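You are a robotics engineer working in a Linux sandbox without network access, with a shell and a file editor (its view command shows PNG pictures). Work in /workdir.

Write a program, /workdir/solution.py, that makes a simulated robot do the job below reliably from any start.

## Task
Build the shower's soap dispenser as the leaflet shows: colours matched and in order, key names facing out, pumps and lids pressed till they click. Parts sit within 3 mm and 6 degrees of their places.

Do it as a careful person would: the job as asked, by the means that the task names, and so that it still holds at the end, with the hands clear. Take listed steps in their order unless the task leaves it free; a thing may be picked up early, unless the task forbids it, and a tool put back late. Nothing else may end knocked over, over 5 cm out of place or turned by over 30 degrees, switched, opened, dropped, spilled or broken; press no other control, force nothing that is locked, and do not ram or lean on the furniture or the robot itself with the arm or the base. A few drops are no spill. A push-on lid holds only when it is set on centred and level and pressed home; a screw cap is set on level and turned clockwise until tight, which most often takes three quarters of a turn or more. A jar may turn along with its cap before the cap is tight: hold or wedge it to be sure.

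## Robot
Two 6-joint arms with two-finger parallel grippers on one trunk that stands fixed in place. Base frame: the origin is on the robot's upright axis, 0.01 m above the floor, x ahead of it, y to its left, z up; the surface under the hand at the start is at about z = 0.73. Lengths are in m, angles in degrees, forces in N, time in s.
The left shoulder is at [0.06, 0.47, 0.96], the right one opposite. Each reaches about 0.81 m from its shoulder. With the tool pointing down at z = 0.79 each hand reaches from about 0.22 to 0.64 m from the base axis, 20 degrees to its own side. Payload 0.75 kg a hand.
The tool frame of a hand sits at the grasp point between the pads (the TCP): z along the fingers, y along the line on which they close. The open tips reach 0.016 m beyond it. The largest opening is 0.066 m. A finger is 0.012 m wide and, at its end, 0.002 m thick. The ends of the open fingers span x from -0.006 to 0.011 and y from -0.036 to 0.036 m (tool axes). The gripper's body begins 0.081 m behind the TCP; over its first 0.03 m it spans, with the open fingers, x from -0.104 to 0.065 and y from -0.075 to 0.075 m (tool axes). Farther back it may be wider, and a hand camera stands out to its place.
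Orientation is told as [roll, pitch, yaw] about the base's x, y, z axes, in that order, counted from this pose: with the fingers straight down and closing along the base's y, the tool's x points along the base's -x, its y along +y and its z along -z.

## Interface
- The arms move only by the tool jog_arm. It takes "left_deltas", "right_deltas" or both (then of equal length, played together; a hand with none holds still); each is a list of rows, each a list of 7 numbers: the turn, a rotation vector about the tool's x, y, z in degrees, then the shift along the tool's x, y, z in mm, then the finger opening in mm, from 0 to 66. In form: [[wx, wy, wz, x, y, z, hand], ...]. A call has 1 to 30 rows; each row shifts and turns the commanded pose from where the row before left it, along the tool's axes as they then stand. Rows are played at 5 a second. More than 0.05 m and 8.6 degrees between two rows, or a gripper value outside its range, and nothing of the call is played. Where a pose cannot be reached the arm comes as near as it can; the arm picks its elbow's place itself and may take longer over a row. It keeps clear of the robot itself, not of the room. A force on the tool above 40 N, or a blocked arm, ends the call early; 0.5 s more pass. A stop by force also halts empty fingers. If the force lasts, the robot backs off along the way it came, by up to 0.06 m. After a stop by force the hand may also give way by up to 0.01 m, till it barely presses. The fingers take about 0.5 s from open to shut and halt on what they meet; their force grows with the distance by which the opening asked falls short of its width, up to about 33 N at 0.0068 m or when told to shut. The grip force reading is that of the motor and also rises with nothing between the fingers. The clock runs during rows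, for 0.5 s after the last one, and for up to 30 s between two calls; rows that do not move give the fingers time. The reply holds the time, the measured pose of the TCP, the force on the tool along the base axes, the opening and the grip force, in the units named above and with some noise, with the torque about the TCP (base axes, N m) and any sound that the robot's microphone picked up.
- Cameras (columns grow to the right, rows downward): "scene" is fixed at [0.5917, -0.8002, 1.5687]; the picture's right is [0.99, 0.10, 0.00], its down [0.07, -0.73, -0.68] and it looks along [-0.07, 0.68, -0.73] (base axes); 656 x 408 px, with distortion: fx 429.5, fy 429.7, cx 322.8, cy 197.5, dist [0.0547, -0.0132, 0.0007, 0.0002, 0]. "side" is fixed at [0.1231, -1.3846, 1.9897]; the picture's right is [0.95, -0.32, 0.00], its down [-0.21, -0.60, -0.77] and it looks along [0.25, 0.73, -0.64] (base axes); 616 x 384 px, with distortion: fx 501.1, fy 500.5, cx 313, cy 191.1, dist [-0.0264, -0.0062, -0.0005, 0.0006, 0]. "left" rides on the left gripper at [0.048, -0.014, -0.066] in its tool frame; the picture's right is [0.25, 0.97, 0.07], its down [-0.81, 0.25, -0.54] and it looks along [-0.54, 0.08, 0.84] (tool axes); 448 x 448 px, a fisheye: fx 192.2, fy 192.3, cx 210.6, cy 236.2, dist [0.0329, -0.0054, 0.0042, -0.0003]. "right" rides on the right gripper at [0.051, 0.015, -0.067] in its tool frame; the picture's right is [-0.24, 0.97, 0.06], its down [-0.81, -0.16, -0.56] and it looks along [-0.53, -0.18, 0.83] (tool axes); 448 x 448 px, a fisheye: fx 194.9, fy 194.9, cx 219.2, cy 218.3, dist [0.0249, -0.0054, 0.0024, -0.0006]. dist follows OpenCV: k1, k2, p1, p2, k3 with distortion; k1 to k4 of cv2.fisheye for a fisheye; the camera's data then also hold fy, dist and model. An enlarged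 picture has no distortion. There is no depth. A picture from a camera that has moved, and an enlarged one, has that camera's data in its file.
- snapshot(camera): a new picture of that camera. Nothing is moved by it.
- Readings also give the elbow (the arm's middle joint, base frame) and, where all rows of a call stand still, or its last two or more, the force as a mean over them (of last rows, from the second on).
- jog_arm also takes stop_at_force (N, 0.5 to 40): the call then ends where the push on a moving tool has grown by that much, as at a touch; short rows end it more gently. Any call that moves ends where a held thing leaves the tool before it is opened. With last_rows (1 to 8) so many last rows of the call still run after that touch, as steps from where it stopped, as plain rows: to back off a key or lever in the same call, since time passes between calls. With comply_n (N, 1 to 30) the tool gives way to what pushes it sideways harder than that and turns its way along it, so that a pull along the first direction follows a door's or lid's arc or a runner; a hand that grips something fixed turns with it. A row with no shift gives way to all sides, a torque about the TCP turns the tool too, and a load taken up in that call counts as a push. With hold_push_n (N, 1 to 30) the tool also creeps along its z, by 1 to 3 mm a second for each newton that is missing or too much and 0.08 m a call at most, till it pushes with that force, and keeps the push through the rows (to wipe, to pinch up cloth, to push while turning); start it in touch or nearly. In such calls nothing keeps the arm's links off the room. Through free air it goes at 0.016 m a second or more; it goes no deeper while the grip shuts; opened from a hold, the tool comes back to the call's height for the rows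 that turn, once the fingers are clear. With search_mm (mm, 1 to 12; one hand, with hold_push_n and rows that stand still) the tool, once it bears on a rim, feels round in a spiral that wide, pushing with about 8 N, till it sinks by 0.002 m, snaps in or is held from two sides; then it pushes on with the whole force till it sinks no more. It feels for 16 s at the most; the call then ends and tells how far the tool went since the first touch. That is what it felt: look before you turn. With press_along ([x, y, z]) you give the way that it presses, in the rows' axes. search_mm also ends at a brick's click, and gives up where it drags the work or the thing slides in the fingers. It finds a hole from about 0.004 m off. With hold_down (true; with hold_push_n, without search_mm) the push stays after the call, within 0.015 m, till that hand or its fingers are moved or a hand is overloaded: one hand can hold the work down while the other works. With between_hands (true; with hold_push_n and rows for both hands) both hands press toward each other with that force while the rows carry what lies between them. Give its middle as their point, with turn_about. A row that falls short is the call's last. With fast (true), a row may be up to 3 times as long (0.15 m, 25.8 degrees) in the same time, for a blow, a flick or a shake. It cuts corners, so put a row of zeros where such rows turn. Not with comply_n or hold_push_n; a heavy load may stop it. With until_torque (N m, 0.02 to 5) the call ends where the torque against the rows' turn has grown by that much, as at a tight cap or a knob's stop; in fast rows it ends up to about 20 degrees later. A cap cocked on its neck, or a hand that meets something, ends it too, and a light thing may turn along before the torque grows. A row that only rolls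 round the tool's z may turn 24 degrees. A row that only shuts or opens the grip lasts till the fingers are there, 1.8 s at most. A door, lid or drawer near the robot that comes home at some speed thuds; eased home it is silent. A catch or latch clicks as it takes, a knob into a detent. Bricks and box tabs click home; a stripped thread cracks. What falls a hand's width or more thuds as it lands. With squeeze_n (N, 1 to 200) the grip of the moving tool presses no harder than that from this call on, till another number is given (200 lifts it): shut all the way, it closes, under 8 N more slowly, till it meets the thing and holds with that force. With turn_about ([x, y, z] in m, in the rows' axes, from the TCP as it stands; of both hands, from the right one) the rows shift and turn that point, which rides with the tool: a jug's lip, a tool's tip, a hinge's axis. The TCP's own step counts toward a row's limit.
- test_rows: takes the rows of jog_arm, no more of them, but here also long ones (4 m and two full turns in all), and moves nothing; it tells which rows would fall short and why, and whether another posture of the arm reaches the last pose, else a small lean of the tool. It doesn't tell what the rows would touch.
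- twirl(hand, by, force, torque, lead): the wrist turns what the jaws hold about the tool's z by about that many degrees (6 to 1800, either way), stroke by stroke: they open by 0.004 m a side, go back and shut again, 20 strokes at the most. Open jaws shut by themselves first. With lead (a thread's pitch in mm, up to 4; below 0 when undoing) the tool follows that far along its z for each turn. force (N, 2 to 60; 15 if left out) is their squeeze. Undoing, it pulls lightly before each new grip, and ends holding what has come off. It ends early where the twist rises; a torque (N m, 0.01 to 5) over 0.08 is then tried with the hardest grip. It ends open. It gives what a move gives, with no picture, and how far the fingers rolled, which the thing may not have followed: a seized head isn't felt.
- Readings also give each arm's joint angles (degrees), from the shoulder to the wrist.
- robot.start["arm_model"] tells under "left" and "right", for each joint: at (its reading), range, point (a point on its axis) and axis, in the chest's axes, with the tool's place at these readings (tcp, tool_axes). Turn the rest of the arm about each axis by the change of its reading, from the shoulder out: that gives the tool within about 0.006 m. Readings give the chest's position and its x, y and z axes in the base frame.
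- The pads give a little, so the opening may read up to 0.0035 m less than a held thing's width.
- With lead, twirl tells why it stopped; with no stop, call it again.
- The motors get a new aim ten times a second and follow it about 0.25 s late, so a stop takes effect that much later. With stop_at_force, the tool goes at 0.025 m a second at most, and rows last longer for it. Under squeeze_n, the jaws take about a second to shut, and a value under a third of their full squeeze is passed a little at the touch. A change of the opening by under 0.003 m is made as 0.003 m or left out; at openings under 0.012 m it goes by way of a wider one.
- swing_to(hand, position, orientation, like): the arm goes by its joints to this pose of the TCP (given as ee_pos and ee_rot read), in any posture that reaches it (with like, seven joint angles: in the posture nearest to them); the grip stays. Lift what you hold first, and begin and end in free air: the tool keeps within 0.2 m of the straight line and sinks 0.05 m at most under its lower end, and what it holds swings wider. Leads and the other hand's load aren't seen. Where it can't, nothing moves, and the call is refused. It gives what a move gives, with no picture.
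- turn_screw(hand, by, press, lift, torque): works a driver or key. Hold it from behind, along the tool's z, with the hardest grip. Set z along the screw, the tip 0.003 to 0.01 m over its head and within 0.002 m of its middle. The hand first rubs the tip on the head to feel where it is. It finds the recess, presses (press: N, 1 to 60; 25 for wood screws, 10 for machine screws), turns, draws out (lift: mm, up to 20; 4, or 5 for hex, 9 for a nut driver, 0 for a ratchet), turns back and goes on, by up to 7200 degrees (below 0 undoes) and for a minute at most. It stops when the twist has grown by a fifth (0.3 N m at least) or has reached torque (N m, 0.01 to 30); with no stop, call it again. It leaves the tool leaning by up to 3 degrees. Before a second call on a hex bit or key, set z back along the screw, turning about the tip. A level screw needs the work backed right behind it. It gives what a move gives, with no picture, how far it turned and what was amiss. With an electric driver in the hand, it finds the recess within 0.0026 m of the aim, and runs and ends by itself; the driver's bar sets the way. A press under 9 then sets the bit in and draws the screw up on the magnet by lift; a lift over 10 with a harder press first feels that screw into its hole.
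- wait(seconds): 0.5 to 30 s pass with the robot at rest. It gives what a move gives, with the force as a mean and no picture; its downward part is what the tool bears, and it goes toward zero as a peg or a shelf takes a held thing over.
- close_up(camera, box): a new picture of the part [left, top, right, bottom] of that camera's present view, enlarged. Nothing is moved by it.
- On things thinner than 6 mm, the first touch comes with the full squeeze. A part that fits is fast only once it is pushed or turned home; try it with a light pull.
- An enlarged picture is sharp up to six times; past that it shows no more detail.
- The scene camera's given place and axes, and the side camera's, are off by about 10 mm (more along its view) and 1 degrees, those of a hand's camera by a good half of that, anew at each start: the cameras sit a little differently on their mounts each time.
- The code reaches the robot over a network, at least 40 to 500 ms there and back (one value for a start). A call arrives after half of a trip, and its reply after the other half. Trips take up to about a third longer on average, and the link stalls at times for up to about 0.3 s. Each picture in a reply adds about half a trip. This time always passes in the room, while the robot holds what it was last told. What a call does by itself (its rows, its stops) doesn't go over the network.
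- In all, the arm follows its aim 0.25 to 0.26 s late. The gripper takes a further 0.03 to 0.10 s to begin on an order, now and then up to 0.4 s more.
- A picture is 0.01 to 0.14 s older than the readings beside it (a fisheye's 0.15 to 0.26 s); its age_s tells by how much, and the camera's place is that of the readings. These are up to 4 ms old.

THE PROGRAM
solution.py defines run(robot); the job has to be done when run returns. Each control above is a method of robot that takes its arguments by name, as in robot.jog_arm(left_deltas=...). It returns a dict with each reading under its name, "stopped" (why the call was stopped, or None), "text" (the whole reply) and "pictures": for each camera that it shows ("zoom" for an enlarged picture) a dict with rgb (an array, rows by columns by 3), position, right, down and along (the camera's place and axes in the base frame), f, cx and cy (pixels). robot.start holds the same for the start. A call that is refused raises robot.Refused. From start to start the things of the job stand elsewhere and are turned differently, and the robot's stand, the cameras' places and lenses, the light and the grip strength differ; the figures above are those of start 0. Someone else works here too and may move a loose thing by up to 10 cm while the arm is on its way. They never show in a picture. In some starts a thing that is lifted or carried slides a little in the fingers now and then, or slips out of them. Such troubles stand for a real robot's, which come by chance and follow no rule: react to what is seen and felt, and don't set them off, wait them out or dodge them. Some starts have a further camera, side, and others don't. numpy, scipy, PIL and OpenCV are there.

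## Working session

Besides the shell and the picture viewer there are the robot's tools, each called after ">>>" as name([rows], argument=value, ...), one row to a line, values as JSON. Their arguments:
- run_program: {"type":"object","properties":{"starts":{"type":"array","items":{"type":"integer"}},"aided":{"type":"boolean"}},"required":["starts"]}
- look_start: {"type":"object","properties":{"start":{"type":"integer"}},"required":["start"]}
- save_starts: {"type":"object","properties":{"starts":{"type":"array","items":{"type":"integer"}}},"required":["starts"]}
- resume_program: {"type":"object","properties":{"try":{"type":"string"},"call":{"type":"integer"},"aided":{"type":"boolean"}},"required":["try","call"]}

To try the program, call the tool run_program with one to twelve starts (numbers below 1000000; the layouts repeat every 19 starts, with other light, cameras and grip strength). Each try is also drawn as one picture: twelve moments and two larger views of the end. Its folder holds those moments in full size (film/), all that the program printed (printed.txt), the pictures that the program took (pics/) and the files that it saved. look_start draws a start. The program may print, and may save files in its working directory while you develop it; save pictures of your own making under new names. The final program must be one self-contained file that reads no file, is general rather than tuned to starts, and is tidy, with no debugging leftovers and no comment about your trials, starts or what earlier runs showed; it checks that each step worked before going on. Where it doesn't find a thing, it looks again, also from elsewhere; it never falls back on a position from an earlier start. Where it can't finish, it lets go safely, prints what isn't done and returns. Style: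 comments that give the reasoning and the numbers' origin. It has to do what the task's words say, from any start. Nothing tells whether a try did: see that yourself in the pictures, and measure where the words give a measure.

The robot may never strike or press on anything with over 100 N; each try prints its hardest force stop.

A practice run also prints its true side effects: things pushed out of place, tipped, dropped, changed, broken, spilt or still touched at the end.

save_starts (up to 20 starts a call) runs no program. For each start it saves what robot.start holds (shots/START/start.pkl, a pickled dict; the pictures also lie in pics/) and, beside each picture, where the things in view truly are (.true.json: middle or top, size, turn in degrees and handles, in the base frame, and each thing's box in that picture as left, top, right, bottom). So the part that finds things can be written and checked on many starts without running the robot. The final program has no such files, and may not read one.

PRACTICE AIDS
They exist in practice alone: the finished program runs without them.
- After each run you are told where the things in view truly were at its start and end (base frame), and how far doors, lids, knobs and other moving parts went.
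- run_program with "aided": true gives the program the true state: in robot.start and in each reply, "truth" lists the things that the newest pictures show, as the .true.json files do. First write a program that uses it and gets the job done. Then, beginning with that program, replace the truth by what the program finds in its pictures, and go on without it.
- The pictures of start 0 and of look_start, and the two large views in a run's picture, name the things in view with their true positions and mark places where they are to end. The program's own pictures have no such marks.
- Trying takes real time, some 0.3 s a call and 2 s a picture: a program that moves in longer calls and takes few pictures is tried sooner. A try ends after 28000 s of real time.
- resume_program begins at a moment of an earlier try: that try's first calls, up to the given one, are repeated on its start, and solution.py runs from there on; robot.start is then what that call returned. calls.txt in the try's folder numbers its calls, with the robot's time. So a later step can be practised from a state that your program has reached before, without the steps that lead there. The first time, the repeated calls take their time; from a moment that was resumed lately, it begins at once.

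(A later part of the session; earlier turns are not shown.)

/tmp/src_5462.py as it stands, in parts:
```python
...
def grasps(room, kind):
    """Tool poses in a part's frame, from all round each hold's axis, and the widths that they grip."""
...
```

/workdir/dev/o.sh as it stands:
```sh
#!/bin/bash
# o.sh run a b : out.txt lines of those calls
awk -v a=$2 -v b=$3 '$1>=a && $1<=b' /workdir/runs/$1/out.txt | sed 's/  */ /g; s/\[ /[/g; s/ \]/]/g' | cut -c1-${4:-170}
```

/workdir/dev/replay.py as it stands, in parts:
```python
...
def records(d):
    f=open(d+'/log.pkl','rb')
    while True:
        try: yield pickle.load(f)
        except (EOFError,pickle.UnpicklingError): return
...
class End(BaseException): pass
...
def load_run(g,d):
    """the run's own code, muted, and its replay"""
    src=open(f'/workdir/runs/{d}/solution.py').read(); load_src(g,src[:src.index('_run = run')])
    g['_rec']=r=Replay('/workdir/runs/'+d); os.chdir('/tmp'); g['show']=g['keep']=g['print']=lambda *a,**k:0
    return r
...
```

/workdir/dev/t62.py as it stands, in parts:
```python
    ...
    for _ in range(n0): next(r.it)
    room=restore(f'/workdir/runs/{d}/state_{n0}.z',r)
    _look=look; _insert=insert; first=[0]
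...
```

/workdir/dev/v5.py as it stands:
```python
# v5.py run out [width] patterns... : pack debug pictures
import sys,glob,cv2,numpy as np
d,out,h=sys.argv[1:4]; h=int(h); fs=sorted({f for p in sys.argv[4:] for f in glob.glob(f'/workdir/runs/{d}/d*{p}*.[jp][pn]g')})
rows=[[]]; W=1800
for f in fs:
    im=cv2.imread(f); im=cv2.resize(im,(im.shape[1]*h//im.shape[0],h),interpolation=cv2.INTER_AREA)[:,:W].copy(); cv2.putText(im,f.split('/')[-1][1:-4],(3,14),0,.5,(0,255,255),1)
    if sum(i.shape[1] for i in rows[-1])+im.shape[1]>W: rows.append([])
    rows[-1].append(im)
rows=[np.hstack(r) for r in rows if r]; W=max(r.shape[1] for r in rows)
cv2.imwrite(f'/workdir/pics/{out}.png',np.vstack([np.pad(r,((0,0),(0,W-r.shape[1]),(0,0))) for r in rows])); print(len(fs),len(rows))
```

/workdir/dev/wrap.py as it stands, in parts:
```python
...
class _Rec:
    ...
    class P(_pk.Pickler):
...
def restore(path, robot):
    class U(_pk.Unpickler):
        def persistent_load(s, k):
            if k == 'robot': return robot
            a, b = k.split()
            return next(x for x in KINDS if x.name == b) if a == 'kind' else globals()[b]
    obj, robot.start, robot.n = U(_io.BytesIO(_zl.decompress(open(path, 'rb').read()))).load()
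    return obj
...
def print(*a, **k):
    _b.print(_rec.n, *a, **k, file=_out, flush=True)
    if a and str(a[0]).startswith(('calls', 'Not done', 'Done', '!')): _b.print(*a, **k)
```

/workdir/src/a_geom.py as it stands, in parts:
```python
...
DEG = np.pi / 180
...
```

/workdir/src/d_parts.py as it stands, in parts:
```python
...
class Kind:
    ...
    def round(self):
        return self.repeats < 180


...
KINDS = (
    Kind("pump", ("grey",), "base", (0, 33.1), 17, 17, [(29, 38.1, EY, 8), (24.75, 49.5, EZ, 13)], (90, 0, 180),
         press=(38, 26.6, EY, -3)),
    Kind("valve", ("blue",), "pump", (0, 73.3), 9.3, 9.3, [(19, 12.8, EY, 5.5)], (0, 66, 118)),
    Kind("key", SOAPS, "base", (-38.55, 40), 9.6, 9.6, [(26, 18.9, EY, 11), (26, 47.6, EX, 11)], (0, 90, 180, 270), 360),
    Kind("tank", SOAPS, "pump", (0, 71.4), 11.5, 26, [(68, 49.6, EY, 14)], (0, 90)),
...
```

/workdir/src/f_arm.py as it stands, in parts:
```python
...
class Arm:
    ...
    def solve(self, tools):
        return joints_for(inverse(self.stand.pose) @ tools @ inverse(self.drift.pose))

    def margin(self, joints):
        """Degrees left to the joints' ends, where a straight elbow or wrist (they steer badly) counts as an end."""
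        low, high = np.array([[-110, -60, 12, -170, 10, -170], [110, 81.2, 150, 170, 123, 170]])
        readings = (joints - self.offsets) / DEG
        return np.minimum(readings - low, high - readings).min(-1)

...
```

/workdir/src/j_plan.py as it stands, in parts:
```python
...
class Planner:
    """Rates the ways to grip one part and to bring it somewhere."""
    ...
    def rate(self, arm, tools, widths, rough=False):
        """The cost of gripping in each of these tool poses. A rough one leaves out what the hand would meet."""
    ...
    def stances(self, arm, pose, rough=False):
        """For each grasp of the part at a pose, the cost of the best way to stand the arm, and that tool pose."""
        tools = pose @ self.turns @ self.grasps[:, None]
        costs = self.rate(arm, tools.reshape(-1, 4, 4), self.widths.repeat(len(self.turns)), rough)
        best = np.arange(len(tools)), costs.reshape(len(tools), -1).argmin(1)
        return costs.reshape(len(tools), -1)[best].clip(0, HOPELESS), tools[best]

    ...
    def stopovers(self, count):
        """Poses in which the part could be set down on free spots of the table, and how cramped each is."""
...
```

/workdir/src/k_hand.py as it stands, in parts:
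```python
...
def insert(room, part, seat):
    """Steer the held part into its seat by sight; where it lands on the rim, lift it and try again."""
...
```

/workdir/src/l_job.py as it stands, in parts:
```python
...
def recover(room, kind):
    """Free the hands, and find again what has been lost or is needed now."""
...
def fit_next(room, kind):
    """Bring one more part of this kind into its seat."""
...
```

```bash
cd /workdir && dev/o.sh 041_start132 205 262; echo; dev/o.sh 041_start136 166 215 | grep -v "identify [^g]"; echo; dev/o.sh 041_start133 560 640; python3 dev/v5.py 041_start137 a137 380 117 118 119 120 121 122 123 124 125
```

```text
205 lower [-0.5 0.9 -0.1 -4.5 -2.2 1.8] [-5.3 -6.4 7.1]
209 plan grey pump 8.3 moves 2 right grip 37 [0.1 0.5]
215 grey pump found [-0.2 0.2 -0. -0.3 0.8 -0.] 0.9
219 grip [-0.4 -0.2 0.9] [0.1 0. 0.2 -0.3 -0.1 0.8] -0.9
221 hold grey pump 0.89
225 hold grey pump 0.9
232 lower [0.2 -0.2 -0.4 -2.5 -0.4 -1.9] [-4.8 -4.6 5.4]
233 lower [0.5 -0. -1.1 -3.5 -1.4 -2.8] [-1.3 -2.9 9.6]
237 ! Setback: the grey pump did not stay where it was set down 237

168 grip [0.7 -0.4 1.1] [-0.2 0.2 0.3 0.2 -0.2 1.] -0.9
170 hold grey pump 0.92
174 hold grey pump 0.88
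182 lower [-0.7 -0.4 -0.3 -1.6 -0.4 3.5] [-3.5 -6.4 5.2]
183 lower [-0.5 -0.7 -0.6 -1.8 -0.6 3.1] [0. 1.2 6.1]
187 ! Setback: the grey pump did not stay where it was set down 187
207 identify grey 0.98 [0.393 0.02 0.746] ['left', 'scene'] [(0.79, 'pump', 90, 178), (0.46, 'pump', 90, -1), (0.45, 'pump', 90, -1), (0.33, 'pump', 180, 0), (0.31, 'pump
207 plan grey pump 5.6 moves 1 left grip 5 [1.8 1.8]
214 grey pump found [0.3 0.1 0. 0.1 1.2 0.9] 0.92

560 lower [0.3 -0.5 -0. 1.5 1.6 7.5] [-0.5 -0.4 6.3]
561 over [0. 0. 0. 0.2 0. 10.8]
562 lower [-0. 0. 0.1 1. -0.3 3.8] [-0.1 -0.7 2.7]
563 lower [-0.1 -0. 0.2 0.7 -0. -0.2] [-3.4 -3.8 3.8]
568 look [-0.3 -0.2 0. 0.2 -0.6 0.] moved [-0.3 -0.1 0. -0.1 -0.5 0.] [0.83, 0.74] 0.91
568 sits blue valve [-0.3 -0.2 0. 0.2 -0.6 0.]
568 plan blue valve 2.9 moves 1 right grip 34 [0.3 0.6]
577 blue valve found [-0.1 -0.1 -0. -0.3 0.3 2.5] 0.84
580 grip [-0.5 -0.3 -0.8] [-0.5 -0.2 -0.2 -0.7 0.2 -0.1] -1.4
582 hold blue valve 0.58
582 best fit blue valve [0.69 0.68 0.7 0.68 0.68 0.69 0.67] [0. -2.9 2.3 2.1 -0.8 -1.5]
586 hold blue valve 0.68
586 best fit blue valve [0.7 0.66 0.61 0.63 0.65 0.66 0.69] [-0.4 -0.1 -0. -0.3 0.2 0.6]
593 look [-0.4 -0.3 -0. 63.5 -98.8 27.8] moved [0. -0.1 -0. -0. -0. -0.1] [0.7, 0.69] 0.87
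593 ! Setback: the right arm cannot go straight on from here 593
595 plan blue valve 5.0 moves 2 right grip 36 [0. 0.1]
602 hold blue valve 0.68
602 best fit blue valve [0.68 0.7 0.68 0.69 0.73 0.68 0.68] [-0.7 -0.1 2.6 -0.4 0.1 0.5]
609 lower [-0.5 -0.3 0.1 1.6 -2.4 2.3] [-6.5 -0.4 6.2]
613 plan blue valve 3.0 moves 1 right grip 34 [0.1 0.9]
619 blue valve found [0. -0. -0. 0.1 0.5 0.2] 0.83
625 grip [0.6 -0.1 0.1] [0. -0. -0. 1.2 0.3 0.7] -1.7
627 hold blue valve 0.69
627 best fit blue valve [0.72 0.7 0.74 0.75 0.77 0.77 0.77] [-0.7 -0.1 2.7 0.5 -0.9 -1.6]
631 hold blue valve 0.75
638 look [1.8 0.4 0. -1.2 -0.3 45.7] moved [-0.8 1.7 0.3 -0.2 -0.2 0.6] [0.75, 0.8] 0.92
9 5
```

View /workdir/pics/a137.png

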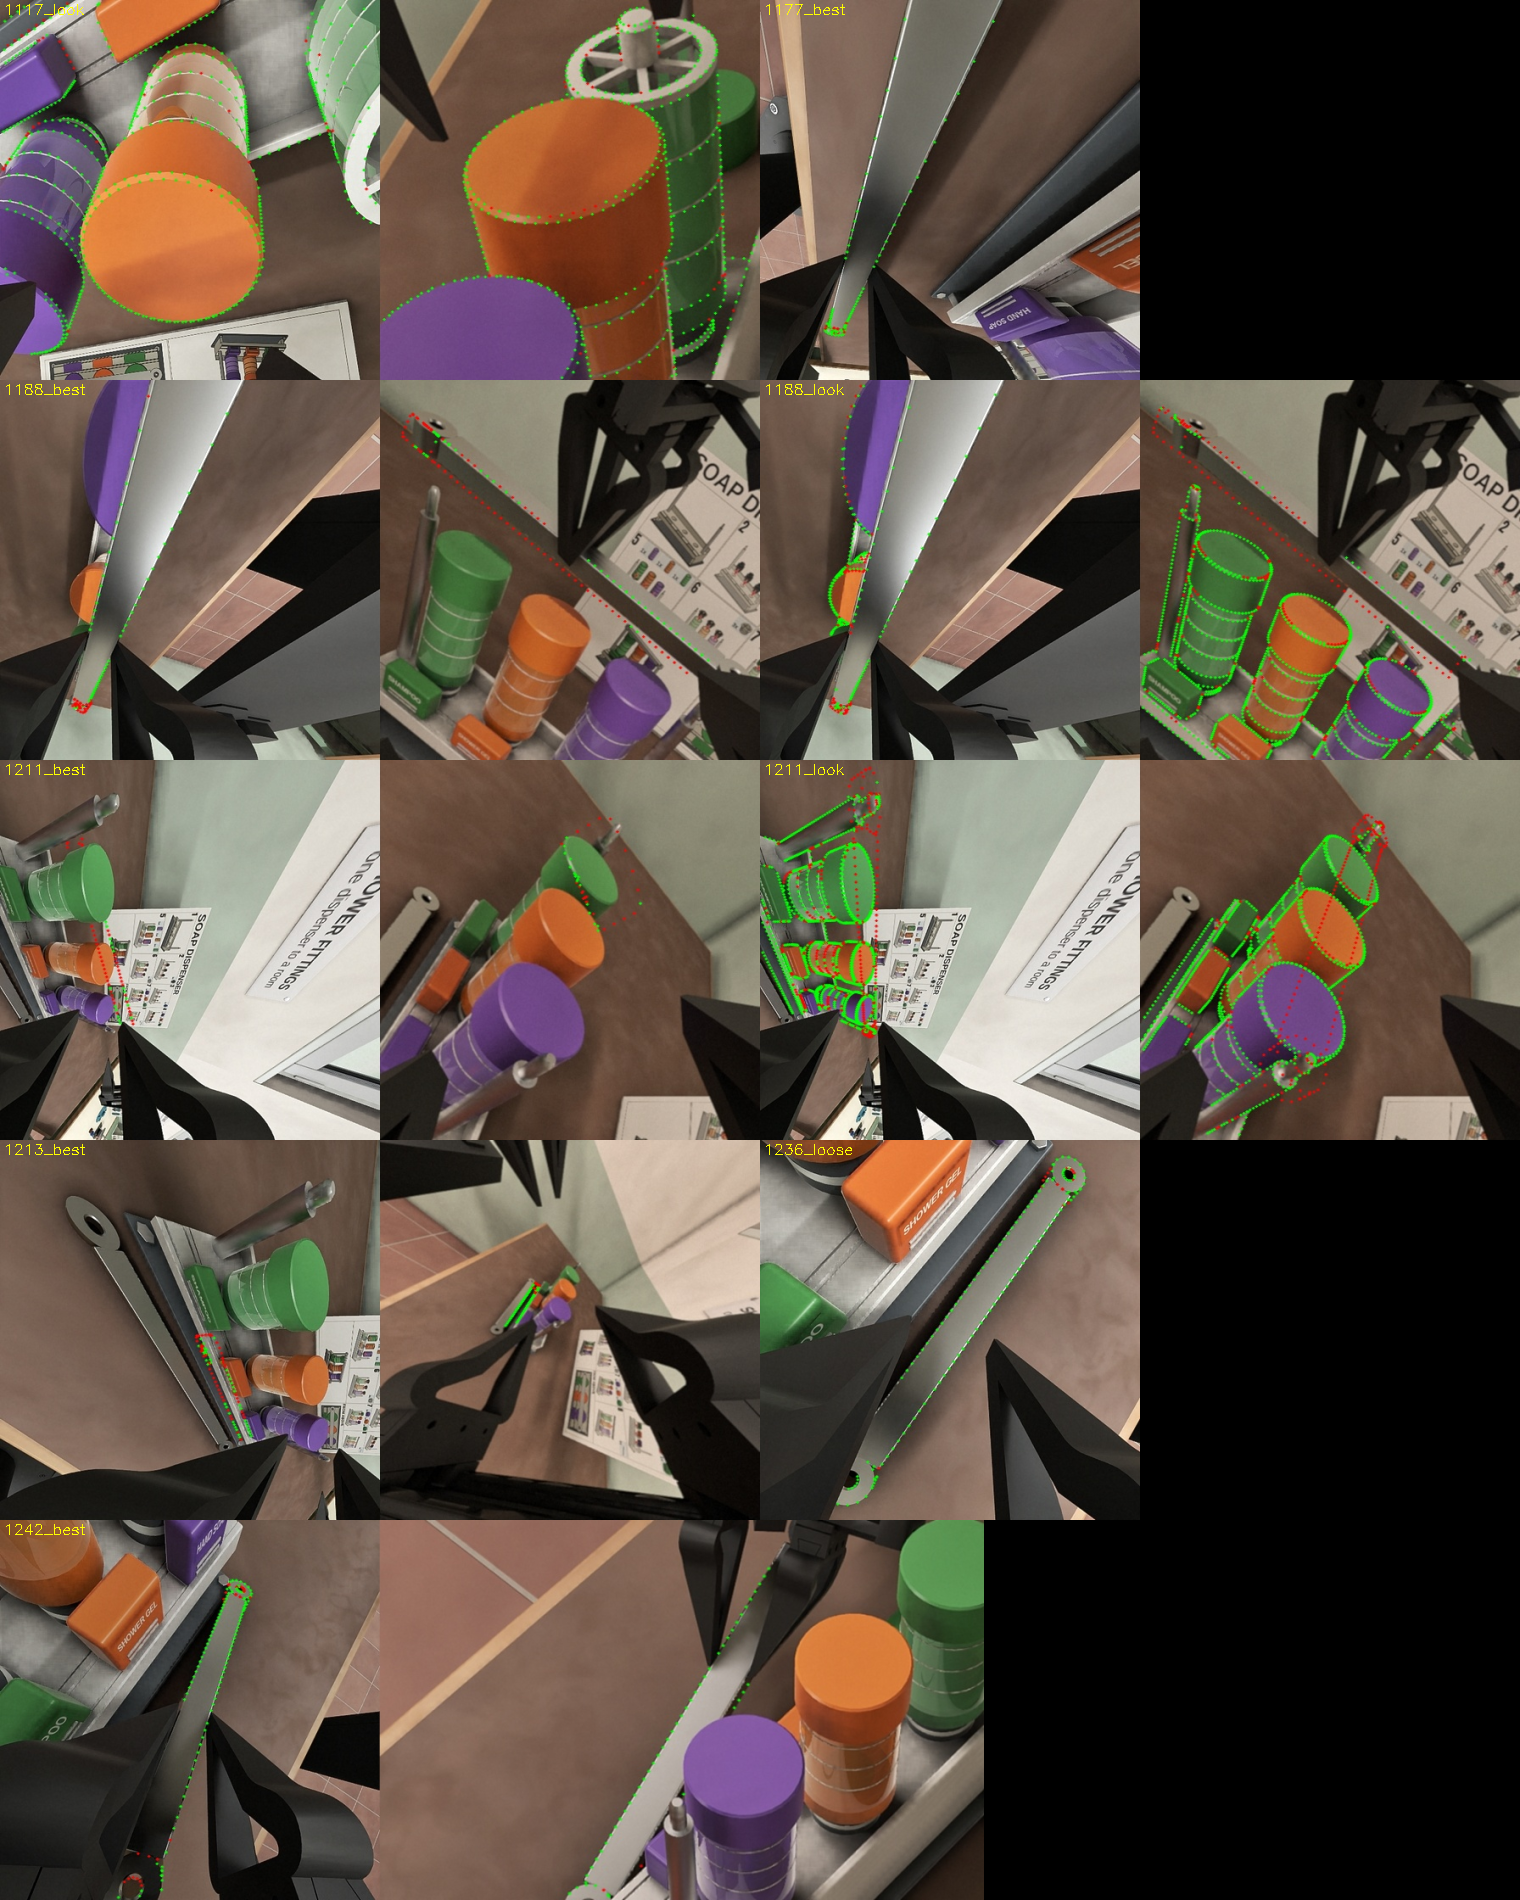

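```bash
cd /workdir && dev/o.sh 041_start137 1150 1168; python3 - <<'E'
import sys; sys.path.insert(0,'/workdir/dev')
from replay import *
for d,side,a,b in (('041_start133','right',579,594),('041_start137','left',1174,1194),('041_start137','right',1180,1188),('041_start128','right',436,444)):
    print(d)
    for i,(n,k,r) in enumerate(records('/workdir/runs/'+d)):
        if a<=i<=b and isinstance(r,dict) and side+'_ee_pos' in r: print(i,n,[(x,len(v)) for x,v in k.items() if 'deltas' in x],r[side+'_ee_pos'],r[side+'_joint angles'],r[side+'_grip_width'],r[side+'_wrist_force'])
        if i>b: break
E
python3 dev/v5.py 041_start128 a128 330 0437 0453 0514 0529 0542 0554 0558 0571 0579 0597 0606 0621
```

```text
1150 lower [-0.1 0.1 0.1 -0.6 -0.4 5.2] [-1.4 1. 1.6]
1151 lower [-0. -0.4 0.2 0.6 0.6 0.8] [3.9 -3.5 9.6]
1152 lower [-0. -0.5 0.1 1.1 0.4 0.7] [-4. 2.2 10.6]
1153 TEXT heard: snap
1153 press 10 [-0.1 1.3 14.6] [0. 0.1 -0.4] heard: snap held
1159 look [-0.3 0. 0. -0.3 0.1 0.1] moved [-0.2 0.2 0. -0. 0.3 0.1] [0.91, 0.89] 0.89
1159 sits green lid [-0.3 0. 0. -0.3 0.1 0.1]
1159 plan grey bar 2.5 moves 1 left grip 35 [0.1 0.4]
1168 grey bar found [0.6 -1. -0. -6.2 1.1 0.1] 0.74
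041_start133
579 jog_arm [('right_deltas', 5)] [0.5069, -0.3779, 0.7609] [18.2, 33.5, 0.0, 106.0, -30.1, 31.0, 72.3] 0.0229 [0.6, -1.0, 2.3]
580 jog_arm [('right_deltas', 5)] [0.5063, -0.3781, 0.7615] [18.2, 33.5, 0.0, 105.9, -29.8, 31.5, 72.2] 0.0113 [1.0, -0.1, -0.3]
581 jog_arm [('right_deltas', 9)] [0.5059, -0.3772, 0.8079] [18.3, 27.2, 0.0, 105.5, -25.3, 37.5, 67.1] 0.0113 [0.7, -0.7, -3.5]
583 swing_to [] [0.5058, -0.3767, 0.8079] [18.3, 27.2, 0.0, 105.5, -25.1, 37.5, 67.0] 0.0113 [2.4, 1.4, -1.6]
584 jog_arm [('right_deltas', 30)] [0.5024, -0.2001, 0.8931] [35.3, 40.5, 0.0, 61.2, -10.3, 83.3, 99.1] 0.0113 [-7.5, -4.7, -0.4]
585 jog_arm [('right_deltas', 28)] [0.4443, -0.0901, 0.873] [46.9, 67.9, 0.0, 13.3, -6.7, 115.2, 151.7] 0.0113 [-1.8, -2.9, 0.8]
587 swing_to [] [0.4441, -0.0896, 0.8746] [46.9, 67.8, 0.0, 13.2, -6.6, 115.3, 151.7] 0.0113 [-1.2, -1.2, -0.2]
588 jog_arm [('right_deltas', 5)] [0.4458, -0.0932, 0.859] [46.7, 65.3, 0.0, 21.3, -6.9, 110.2, 151.7] 0.0113 [7.2, 8.6, -1.0]
589 swing_to [] [0.4458, -0.0932, 0.8589] [46.7, 65.3, 0.0, 21.3, -6.9, 110.2, 151.7] 0.0113 [7.1, 9.0, -1.7]
590 jog_arm [('left_deltas', 30)] [0.4458, -0.0933, 0.8589] [46.7, 65.3, 0.0, 21.3, -6.9, 110.2, 151.7] 0.0113 [8.1, 8.3, -1.7]
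591 jog_arm [('left_deltas', 25)] [0.4459, -0.0933, 0.8589] [46.7, 65.3, 0.0, 21.3, -6.9, 110.2, 151.7] 0.0113 [7.7, 8.5, -2.0]
594 wait [] [0.4459, -0.0933, 0.8589] [46.7, 65.3, 0.0, 21.3, -6.9, 110.2, 151.7] 0.0113 [8.6, 8.2, -1.2]
041_start137
1174 jog_arm [('left_deltas', 3)] [0.3132, 0.0591, 0.7552] [57.5, 39.2, 0.0, 93.0, 3.0, 40.7, -54.7] 0.0288 [3.0, -5.7, -2.9]
1175 jog_arm [('left_deltas', 5)] [0.3132, 0.0594, 0.7552] [57.5, 39.2, 0.0, 93.0, 3.0, 40.8, -54.7] 0.0196 [0.5, 0.5, 0.5]
1176 jog_arm [('left_deltas', 9)] [0.3148, 0.0603, 0.7995] [57.5, 34.0, 0.0, 92.4, 2.0, 46.8, -53.7] 0.0196 [0.6, 1.6, -3.9]
1178 swing_to [] [0.3155, 0.0595, 0.7997] [57.5, 34.0, 0.0, 92.4, 2.0, 46.6, -53.7] 0.0196 [2.3, -2.0, -0.9]
1179 jog_arm [('left_deltas', 30)] [0.3532, -0.0182, 1.018] [59.5, 36.3, 0.0, 45.0, -1.4, 85.0, 35.5] 0.0196 [-5.6, 9.1, -4.7]
1180 jog_arm [('left_deltas', 30)] [0.4847, 0.1116, 0.9992] [46.0, 52.8, 0.0, 18.4, -17.5, 109.8, 122.2] 0.0196 [3.3, -3.6, 0.4]
1182 swing_to [] [0.485, 0.1116, 0.9978] [46.0, 53.2, 0.0, 17.8, -17.6, 110.0, 122.3] 0.0196 [5.0, -4.7, -0.2]
1183 jog_arm [('left_deltas', 6)] [0.4904, 0.105, 0.9766] [46.1, 56.5, 0.0, 15.6, -17.6, 109.1, 122.5] 0.0196 [-3.9, 4.6, -1.5]
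1184 swing_to [] [0.4906, 0.1048, 0.9771] [46.1, 57.2, 0.0, 14.2, -17.6, 109.8, 122.3] 0.0196 [-2.7, 2.2, -0.6]
1185 jog_arm [('right_deltas', 30)] [0.4907, 0.1048, 0.9769] [46.1, 57.3, 0.0, 13.9, -17.7, 109.9, 122.2] 0.0196 [-3.2, 2.4, -0.1]
1186 jog_arm [('right_deltas', 26)] [0.4906, 0.1048, 0.9769] [46.1, 57.3, 0.0, 13.9, -17.7, 109.9, 122.2] 0.0196 [-2.5, 2.9, -0.8]
1189 wait [] [0.4906, 0.1048, 0.9769] [46.1, 57.3, 0.0, 13.9, -17.7, 109.9, 122.2] 0.0196 [-3.2, 2.7, -1.0]
1190 jog_arm [('left_deltas', 3)] [0.4912, 0.1045, 0.973] [46.1, 57.6, 0.0, 14.3, -17.7, 109.6, 122.2] 0.0196 [1.4, -1.2, -0.8]
1191 jog_arm [('left_deltas', 5)] [0.4912, 0.1048, 0.9661] [46.1, 57.1, 0.0, 16.7, -17.7, 108.4, 122.3] 0.0196 [6.3, -6.9, -0.5]
1192 jog_arm [('left_deltas', 5)] [0.4909, 0.1041, 0.9614] [46.1, 55.8, 0.0, 20.1, -17.3, 106.4, 122.7] 0.0317 [8.8, -9.1, 1.0]
1193 jog_arm [('left_deltas', 3)] [0.4912, 0.104, 0.9606] [46.1, 55.8, 0.0, 20.3, -17.3, 106.2, 122.7] 0.0317 [5.9, -5.8, 0.1]
1194 swing_to [] [0.4912, 0.104, 0.9605] [46.1, 55.8, 0.0, 20.3, -17.3, 106.2, 122.7] 0.0317 [6.2, -6.5, 1.9]
041_start137
1180 jog_arm [('left_deltas', 30)] [0.3164, -0.3482, 1.1988] [23.4, -41.1, 0.0, 111.4, 3.3, 59.4, 1.5] 0.0644 [1.9, 1.5, 4.3]
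1182 swing_to [] [0.3164, -0.3482, 1.1988] [23.4, -41.1, 0.0, 111.4, 3.3, 59.4, 1.5] 0.0644 [2.0, 1.5, 2.5]
1183 jog_arm [('left_deltas', 6)] [0.3164, -0.3482, 1.1988] [23.4, -41.1, 0.0, 111.4, 3.3, 59.4, 1.5] 0.0644 [1.3, 0.3, 2.6]
1184 swing_to [] [0.3159, -0.3475, 1.1985] [23.4, -41.1, 0.0, 111.4, 3.6, 59.6, 1.1] 0.0644 [-0.3, 0.4, -0.7]
1185 jog_arm [('right_deltas', 30)] [0.3852, -0.185, 1.0967] [57.6, -3.5, 0.0, 98.7, -42.8, 64.2, -55.5] 0.0644 [-2.4, -5.3, -3.5]
1186 jog_arm [('right_deltas', 26)] [0.2705, 0.0412, 1.0046] [87.0, 28.8, 0.0, 87.8, -82.5, 67.8, -104.7] 0.0644 [-1.1, -6.9, 0.3]
041_start128
436 jog_arm [('right_deltas', 7)] [0.4828, -0.1401, 0.8115] [24.1, 41.6, 0.0, 86.8, 55.1, 51.6, -109.4] 0.0232 [0.3, 0.5, 1.3]
438 jog_arm [('right_deltas', 6)] [0.4855, -0.1407, 0.7846] [23.9, 45.2, 0.0, 86.0, 57.2, 49.9, -112.7] 0.0232 [-5.7, -3.1, 3.2]
439 jog_arm [('right_deltas', 5)] [0.4846, -0.1423, 0.7669] [23.9, 47.2, 0.0, 86.2, 58.5, 48.6, -114.9] 0.0232 [0.2, 1.1, 2.1]
440 jog_arm [('right_deltas', 5)] [0.4846, -0.1429, 0.7667] [23.8, 47.1, 0.0, 86.2, 58.4, 48.6, -114.9] 0.0 [-0.9, 0.6, -0.9]
441 jog_arm [('right_deltas', 5)] [0.4846, -0.1428, 0.7667] [23.8, 47.1, 0.0, 86.2, 58.4, 48.6, -114.9] 0.0 [-1.1, -0.3, -1.0]
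442 jog_arm [('right_deltas', 5)] [0.4846, -0.1428, 0.7667] [23.8, 47.1, 0.0, 86.2, 58.4, 48.6, -114.9] 0.023 [-1.8, -0.4, -0.1]
443 jog_arm [('right_deltas', 9)] [0.4827, -0.1433, 0.8124] [23.8, 41.3, 0.0, 86.9, 54.5, 52.0, -109.5] 0.023 [5.1, 2.1, -3.6]
444 swing_to [] [0.4829, -0.1433, 0.8124] [23.8, 41.3, 0.0, 86.9, 54.6, 51.9, -109.5] 0.023 [1.6, 1.0, -0.8]
12 3
```

```bash
cd /workdir && cat > dev/t63.py <<'E'
from replay import *
for d,n0,kind in (('041_start133',568,1),('041_start137',1159,6),('041_start137',1193,6)):
    r=load_run(globals(),d)
    for _ in range(n0): next(r.it)
    room=restore(f'/workdir/runs/{d}/state_{n0}.z',r)
    _co=carry_over; _pb=put_back
    def carry_over(room,part,goal):
        pl=Planner(room,part); arm=part.holder
        tools=goal@pl.turns@pl.grasps[-1]
        P(r.n,pl.rate(arm,tools,np.full(len(tools),pl.widths[-1])).round(1)); P(arm.margin(arm.solve(tools)).round()); P(pl.grasps[-1].round(4))
        c,t=pl.stances(arm,goal); P(c[-1],(arm.solve(t[-1])/DEG).round())
        return _co(room,part,goal)
    def put_back(arm):
        part=arm.held; pl=Planner(room,part); poses,_=pl.stopovers(20)
        P('put back',pl.grasps[-1].round(4)); P([(round(pl.stances(arm,p,True)[0][-1],1),round(pl.stances(arm,p)[0][-1],1)) for p in poses]); raise End('x')
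    try: recover(room,KINDS[kind]); fit_next(room,KINDS[kind])
    except (End,Trouble) as e: P(e)
E
cd dev; python3 t63.py
```

```text
582 [inf inf inf inf inf inf inf inf inf inf inf inf inf inf inf inf inf inf inf inf inf inf inf inf inf inf inf inf inf inf inf inf inf inf inf inf]
[-11. -11. -11. -11. -11. -11. -11. -11. -11. -11. -11. -11. -11.  -6.   4.   7.   7.   6.   1. -11. -11. -11. -11. -11. -11. -11. -11. -11. -11. -11. -11. -11. -11. -11. -11. -11.]
[[-0.8104  0.5338  0.2416 -0.0018]
 [ 0.5023  0.8452 -0.1826  0.0017]
 [-0.3016 -0.0266 -0.9531  0.0303]
 [ 0.      0.      0.      1.    ]]
60.0 [ 47.  84.   0.  -7. 111. 153.]
the right arm cannot go straight on from here
1177 [inf inf]
[-6. 14.]
[[ 0.9857 -0.0044 -0.1686  0.0002]
 [ 0.0061 -0.9981  0.0617 -0.0008]
 [-0.1685 -0.0618 -0.9838  0.0211]
 [ 0.      0.      0.      1.    ]]
60.0 [ -44.   72.    5.   10.  106. -124.]
the grey bar does not show clearly between the fingers
put back [[-0.5542 -0.1427 -0.8201  0.0453]
 [-0.0764  0.9898 -0.1206  0.002 ]
 [ 0.8289 -0.0042 -0.5594  0.0154]
 [ 0.      0.      0.      1.    ]]
[(2.4, 60.0), (1.0, 60.0), (0.6, 60.0), (1.1, 60.0), (0.9, 60.0), (1.3, 60.0), (60.0, 60.0), (1.0, 60.0), (60.0, 60.0), (2.2, 60.0), (0.8, 60.0), (0.8, 60.0), (0.9, 60.0), (1.3, 60.0), (1.0, 60.0), (2.1, 60.0), (1.7, 60.0), (60.0, 60.0), (60.0, 60.0), (60.0, 60.0)]
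x
```

View /workdir/pics/a128.png

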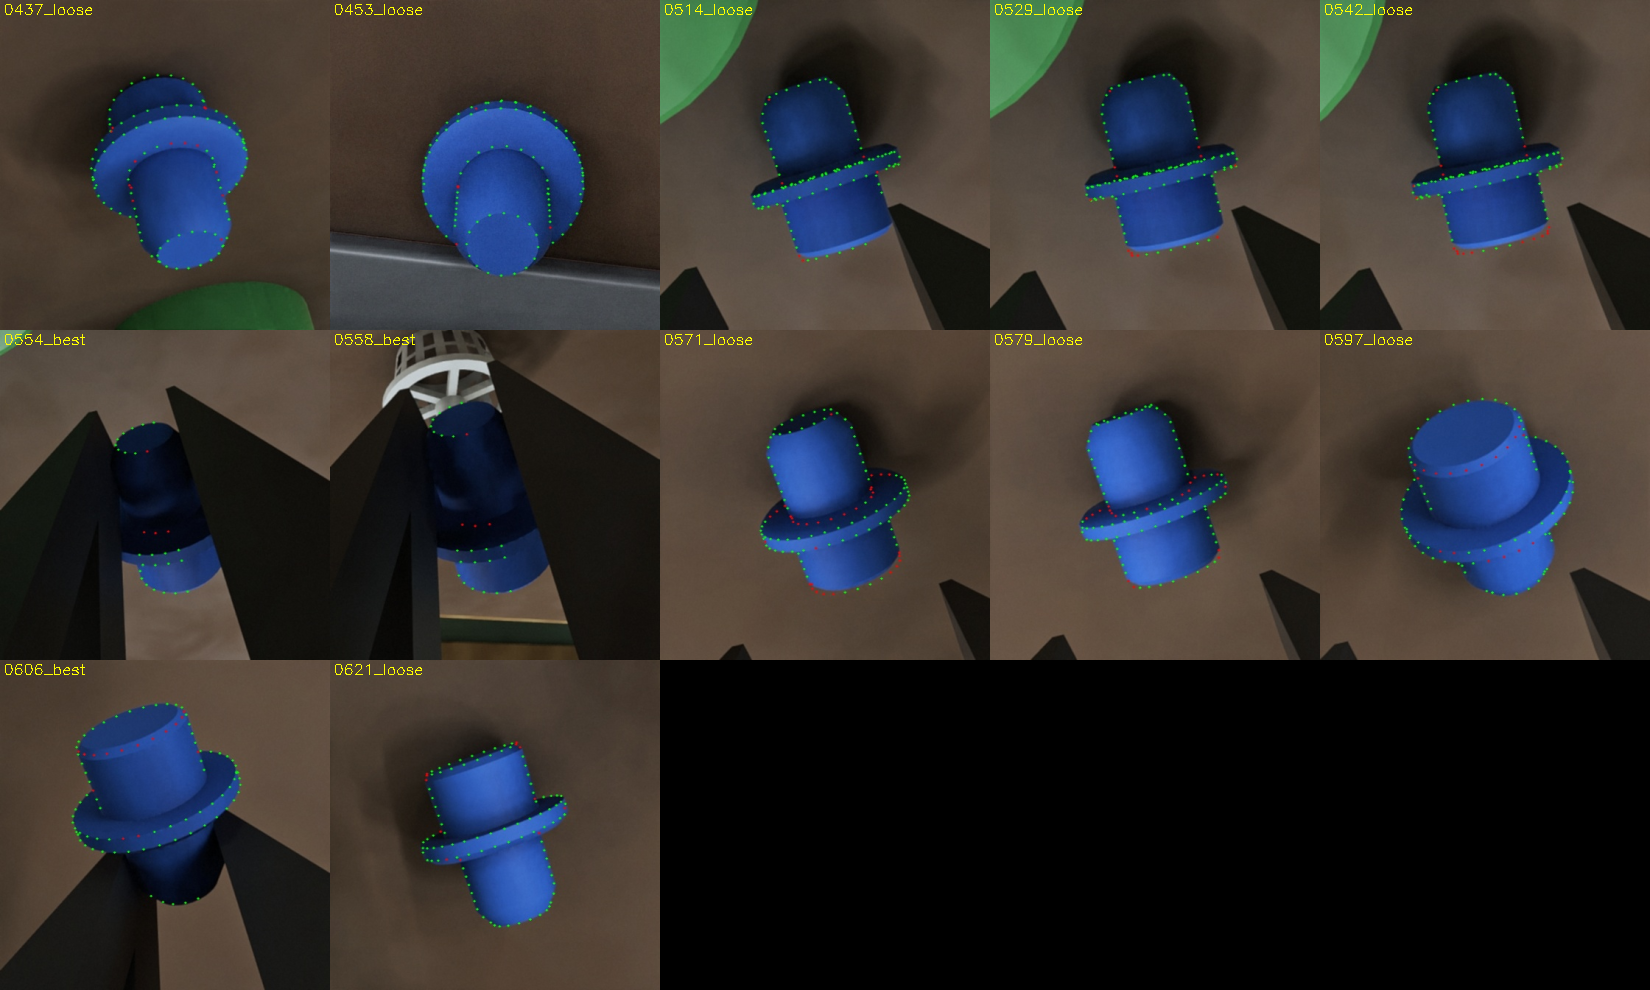

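```bash
cd /workdir; cat src/j_plan.py
```

```text
# ---------------------------------------------------------------- choosing grips and stopovers

SPARE = 10 * MM         # the fingers open this much wider than the part
# Costs: of one more pick and place, of a grasp that is worth avoiding, of one that may graze, and of what cannot be done.
TRIP, AWKWARD, GRAZING, HOPELESS = 2, 3, 10, 60


@dataclasses.dataclass
class Move:
    """One pick and place."""
    arm: Arm
    grasp: np.ndarray   # the tool's pose in the part's frame
    width: float
    flaw: float         # above zero for a makeshift grasp
    goal: np.ndarray    # the part's pose afterwards


def seat_of(room, kind, station):
    """The pose in which a part belongs at a station: -1 is the left one, 1 the right one."""
    return room.base.pose @ shift(np.array([station * PITCH, *kind.seat]) * room.scale * MM)


def open_stations(room, kind):
    return [station for station in ([0] if kind.name == "bar" else [-1, 0, 1])
            if not any(part.seated and part.kind is kind and norm((part.pose - seat_of(room, kind, station))[:3, 3]) < 0.01
                       for part in room.parts)]


@contextlib.contextmanager
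def supposing(part, pose):
    """Think of a part as lying elsewhere."""
    kept = part.holder, part.place, part.rest
    part.holder = None
    part.believe(pose)
    yield
    part.holder, part.place, part.rest = kept


def grasps_of(kind, holds, scale):
    """Tool poses in a part's frame, from all round each hold's axis, and the widths that they grip."""
    grasps, widths = [], []
    for height, width, axis, bite in holds:
        approach = EX if axis[2] else -EZ
        for sign in (1,) if kind.round and not axis[2] else (1, -1):
            upright = frame(np.column_stack([np.cross(sign * axis, approach), sign * axis, approach]))
            tilts = spin(EY, np.arange(0, 1 if axis[2] else 360, 10) * DEG)
            grasps.extend(rise(height * scale * MM) @ upright @ tilts @ shift(bite * MM * EZ - TIP))
            widths += [width * scale * MM] * len(tilts)
    return np.array(grasps), np.array(widths)


class Planner:
    """Rates the ways to grip one part and to bring it somewhere."""

    def __init__(self, room, part, ignore=(), holds=None):
        self.room, self.part, self.ignore, self.arms = room, part, [part, *ignore], list(room.arms.values())
        self.turns = spin(EZ, np.arange(0, 360, part.kind.repeats) * DEG)
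        self.grasps, self.widths = grasps_of(part.kind, holds or part.kind.holds, room.scale)
        self.flaws = np.zeros(len(self.grasps))
        if part.holder:     # the grip as it really is comes last
            self.add([inverse(part.holder.load[1])], part.holder.width + PADS, part.flaw)

    def add(self, grasps, widths, flaws):
        self.grasps, self.widths = np.concatenate([self.grasps, grasps]), np.r_[self.widths, widths]
        self.flaws = np.r_[self.flaws, flaws]

    def rate(self, arm, tools, widths, rough=False):
        """The cost of gripping in each of these tool poses. A rough one leaves out what the hand would meet."""
        room, costs = self.room, np.full(len(tools), np.inf)
        # The fingers have to close nearly level to come down on both sides of the part.
        able = (abs(tools[:, 2, 1]) < 0.5) & (tools[:, 2, 2] < 3 * (tools[:, 2, 3] - room.table) - 0.2)
        joints = arm.solve(lifted(tools[able], [0, HOVER / 2, HOVER]))
        margin = arm.margin(joints).min(0)
        # Best are joints far from their ends, a wrist that is little twisted and a hand that points down.
        awkward = (1 - margin / 25).clip(0) ** 2 + 0.1 * norm(joints[0][:, [3, 5]]) ** 2 + 1 + tools[able, 2, 2]
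        costs[able] = np.where(margin > 0, awkward + 3 * abs(tools[able, 2, 1]), np.inf)
        for width in () if rough else set(widths[able][margin > 0]):
            balls = np.hstack(arm.balls(joints[:, (margin > 0) & (widths[able] == width)], min(width + SPARE, WIDEST)))
            # The fingertips are steered by sight; the bulky rest of the hand is known less well.
            fine = balls[0, :, 3] < 5 * MM
            tips, rest = (room.clearance(balls[:, chosen], self.ignore, 0.012) for chosen in (fine, ~fine))
            tight = 2 * (1 - tips / (4 * MM)).clip(0) ** 2 + 3 * (1 - rest / (12 * MM)) ** 2
            # The balls are a few millimetres too large, so as a last resort they may overlap a thing by that much.
            overlap = -np.minimum(tips, rest + MM) / MM
            costs[np.isfinite(costs) & (widths == width)] += tight + (overlap > 0) * (GRAZING + 5 * overlap)
        return costs

    def stances(self, arm, pose, rough=False):
        """For each grasp of the part at a pose, the cost of the best way to stand the arm, and that tool pose."""
        tools = pose @ self.turns @ self.grasps[:, None]
        costs = self.rate(arm, tools.reshape(-1, 4, 4), self.widths.repeat(len(self.turns)), rough)
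        best = np.arange(len(tools)), costs.reshape(len(tools), -1).argmin(1)
        return costs.reshape(len(tools), -1)[best].clip(0, HOPELESS), tools[best]

    def costs(self, pose, rough=False):
        """The cost of each grasp at a pose, for one arm and then for the other."""
        return np.concatenate([self.stances(arm, pose, rough)[0] for arm in self.arms])

    def improvise(self, arm, height, width, axis, bite):
        """Add grasps of a hold that are askew, off its middle or with the very tips; they only serve for carrying."""
        part, random, size = self.part, self.room.random, np.ptp(self.part.shape.bounds, axis=0)
        tries = random.uniform(-1, 1, (20000, 5))
        for jitter in (0.08, 0.04, 0.02, 0):     # each round varies the best of the round before
            yaw, lean, tilt, slide, back = tries.T
            grips = spin(EZ, yaw * np.pi) @ spin(EX, lean * 30 * DEG) @ spin(EY, np.pi + tilt * 80 * DEG)
            grips = rise(height * self.room.scale * MM) @ frame(part.pose[:3, :3].T) @ grips
            grips[:, size.argmax(), 3] += slide * (size.max() - np.median(size)) / 4
            grasps = grips @ rise((bite - abs(back) * (1.6 * bite - 4.5)) * MM) @ shift(-TIP)
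            askew = np.arccos(abs(grips[:, :3, 1] @ carry(self.turns, axis).T).max(1).clip(0, 1)) / (20 * DEG)
            flaws = np.where(askew < 2, 0.5 + askew ** 2 + slide ** 2 / 2 + back ** 2, np.inf)
            # Askew, the part needs more room between the pads, which are about 15 mm wide there.
            widths = (width * self.room.scale + 5 * np.round(askew)) * MM
            able = np.flatnonzero(flaws + self.rate(arm, part.pose @ grasps, widths, rough=True) < HOPELESS)[:250]
            costs = flaws[able] + self.rate(arm, part.pose @ grasps[able], widths[able])
            best = able[costs.argsort()]
            tries = random.normal(tries[best[:15]], jitter * np.array([0.6, 2, 1, 3, 3]), (100, len(best[:15]), 5))
            tries = tries.reshape(-1, 5).clip(-1, 1)
        best = best[:sum(costs < HOPELESS):10][:3]
        self.add(grasps[best], widths[best], flaws[best])

    def picks(self):
        """The cost of each grasp of the part where it is now."""
        if self.part.holder:
            costs = np.full((2, len(self.grasps)), float(HOPELESS))
            costs[self.arms.index(self.part.holder), -1] = 0
            return costs.ravel()
        costs = self.costs(self.part.pose)
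        if costs.min() > AWKWARD:
            for arm, hold in itertools.product(self.arms, self.part.kind.holds):
                self.improvise(arm, *hold)
            costs = self.costs(self.part.pose)
        return costs + np.tile(self.flaws, 2)

    def stopovers(self, count):
        """Poses in which the part could be set down on free spots of the table, and how cramped each is."""
        room, part = self.room, self.part
        usual = min(abs(part.pose[2, 2] - np.cos(np.array([0, part.kind.tumbles[0]]) * DEG))) < 0.2
        rests = resting_poses(part.kind, part.shape, [0, part.kind.tumbles[0]] if usual else part.kind.tumbles, 360)
        x, y, yaw = room.random.uniform((-0.5, -0.17, 0), (0.5, 0.17, 2 * np.pi), (10 * count, 3)).T
        poses = shift(np.c_[x, y, 0 * x]) @ spin(EZ, yaw) @ rests[room.random.integers(len(rests), size=len(x))]
        # The table ends 0.21 m before the base; what can roll stays farther from that edge.
        edge = np.where(part.kind.round & (abs(poses[:, 2, 2]) < 0.9), -0.13, -0.18)
        poses = room.base.pose @ poses[carry(poses, part.shape.bounds)[..., 1].min(1) > edge]
        reaches = cdist(poses[:, :2, 3], [arm.shoulder[:2, 3] for arm in self.arms])
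        free = room.clearance(carry_balls(poses, fill(*part.shape.bounds)), [part], 0.07, table=False)
        # Half of them as near to both arms as can be, for handing a part across.
        able = np.flatnonzero((free > 0.015) & (reaches.min(1) < 0.65))
        chosen = np.r_[able[:count // 2], able[reaches[able].max(1).argsort()[:count // 2]]]
        return poses[chosen], 1.5 * (1 - free[chosen] / 0.07) ** 2

    def plan(self, goal, aside=False):
        """The first move of the easiest way to a pose, by stopovers if need be or asked for; None if there is none."""
        part, poses, tolls, exact = self.part, [self.part.pose, goal], [0, 0], {0, 1}
        costs = [self.picks(), self.costs(goal) + HOPELESS * np.tile(self.flaws > 0, 2)]
        if aside or min(costs[0] + costs[1]) > min(costs[0]) + min(costs[1]) + TRIP:
            for pose, toll in zip(*self.stopovers(300 if part.turnable else 100)):
                x, y, _ = carry(inverse(self.room.base.pose), pose[:3, 3])
                if not (aside and (abs(x) < 0.25 and y > 0 or norm(pose[:3, 3] - part.middle) < 0.1)):
                    poses, tolls, costs = poses + [pose], tolls + [toll], costs + [self.costs(pose, rough=True)]
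        count = len(self.grasps)
        costs = np.array(costs)
        links = np.array([(row + costs).min(1) for row in costs])
        if aside:
            links[1, 0] = HOPELESS
        while True:
            totals, after = dijkstra(links + tolls + TRIP, indices=1, return_predecessors=True)
            if totals[0] > HOPELESS:
                return None
            way = [after[0]]
            while way[-1] != 1:
                way.append(after[way[-1]])
            if exact.issuperset(way):
                side, grip = divmod((costs[0] + costs[way[0]]).argmin(), count)
                print("plan", part, round(totals[0], 1), "moves", len(way), self.arms[side].side, "grip", grip, costs[[0, way[0]], side * count + grip].round(1))  #DEV
                grasp = inverse(part.pose) @ self.stances(self.arms[side], part.pose)[1][grip]
                return Move(self.arms[side], grasp, self.widths[grip], self.flaws[grip], poses[way[0]])
            for node in set(way) - exact:
                costs[node] = self.costs(poses[node])
                costs[node, costs[node] > GRAZING] = HOPELESS
                links[node] = links[:, node] = (costs[node] + costs).min(1)
                exact.add(node)


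def effort(room, part, ignore=()):
    """The cost of the easiest plain grasp of a part where it lies."""
    return Planner(room, part, ignore).costs(part.pose).min()


def next_pair(room, kind, stations):
    """The part and the station to do next: of the easiest way to share out the parts, the hardest piece."""
    parts = [part for part in room.loose if part.kind is kind]
    planner = Planner(room, parts[0], parts)
    picks = [planner.costs(part.pose) for part in parts]
    seats = {station: planner.costs(seat_of(room, kind, station)) for station in stations}

    def costs(order):
        return [min(min(pick + seats[station]), min(pick) + min(seats[station]) + TRIP)
                + 1000 * (part.colour in SOAPS and part.colour != room.order[station + 1])
                for part, pick, station in zip(parts, picks, order)]

    order = min(itertools.permutations(stations), key=lambda order: sum(costs(order)))
    # A part that has stayed on the dispenser after a setback would be in the others' way.
    return max(zip(parts, order), key=lambda pair: (pair[0].hull(0.0)[:, 2].min() > room.table + 0.02, min(seats[pair[1]])))


def in_the_way(room, part, seat):
    """Loose parts to be moved first: those that hinder the grasp of this one, and those that it would shut in."""
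    others = [other for other in room.loose if other is not part]
    with supposing(part, seat):
        shut_in = [other for other in others
                   if norm(other.middle - part.middle) < 0.3 and effort(room, other, others) > AWKWARD]
    for hard in [part, *shut_in]:
        near = {other for other in room.loose if other is not hard and norm(other.middle - hard.middle) < 0.2}

        def cost(ignore):
            return Planner(room, hard, ignore).picks().min()

        plain = cost(())
        alone = cost(near) if plain > AWKWARD else plain
        if plain > alone + TRIP + 0.5:
            yield from [other for other in others if other in near and cost(near - {other}) > alone + 1]
        if hard is not part:
            yield hard
```

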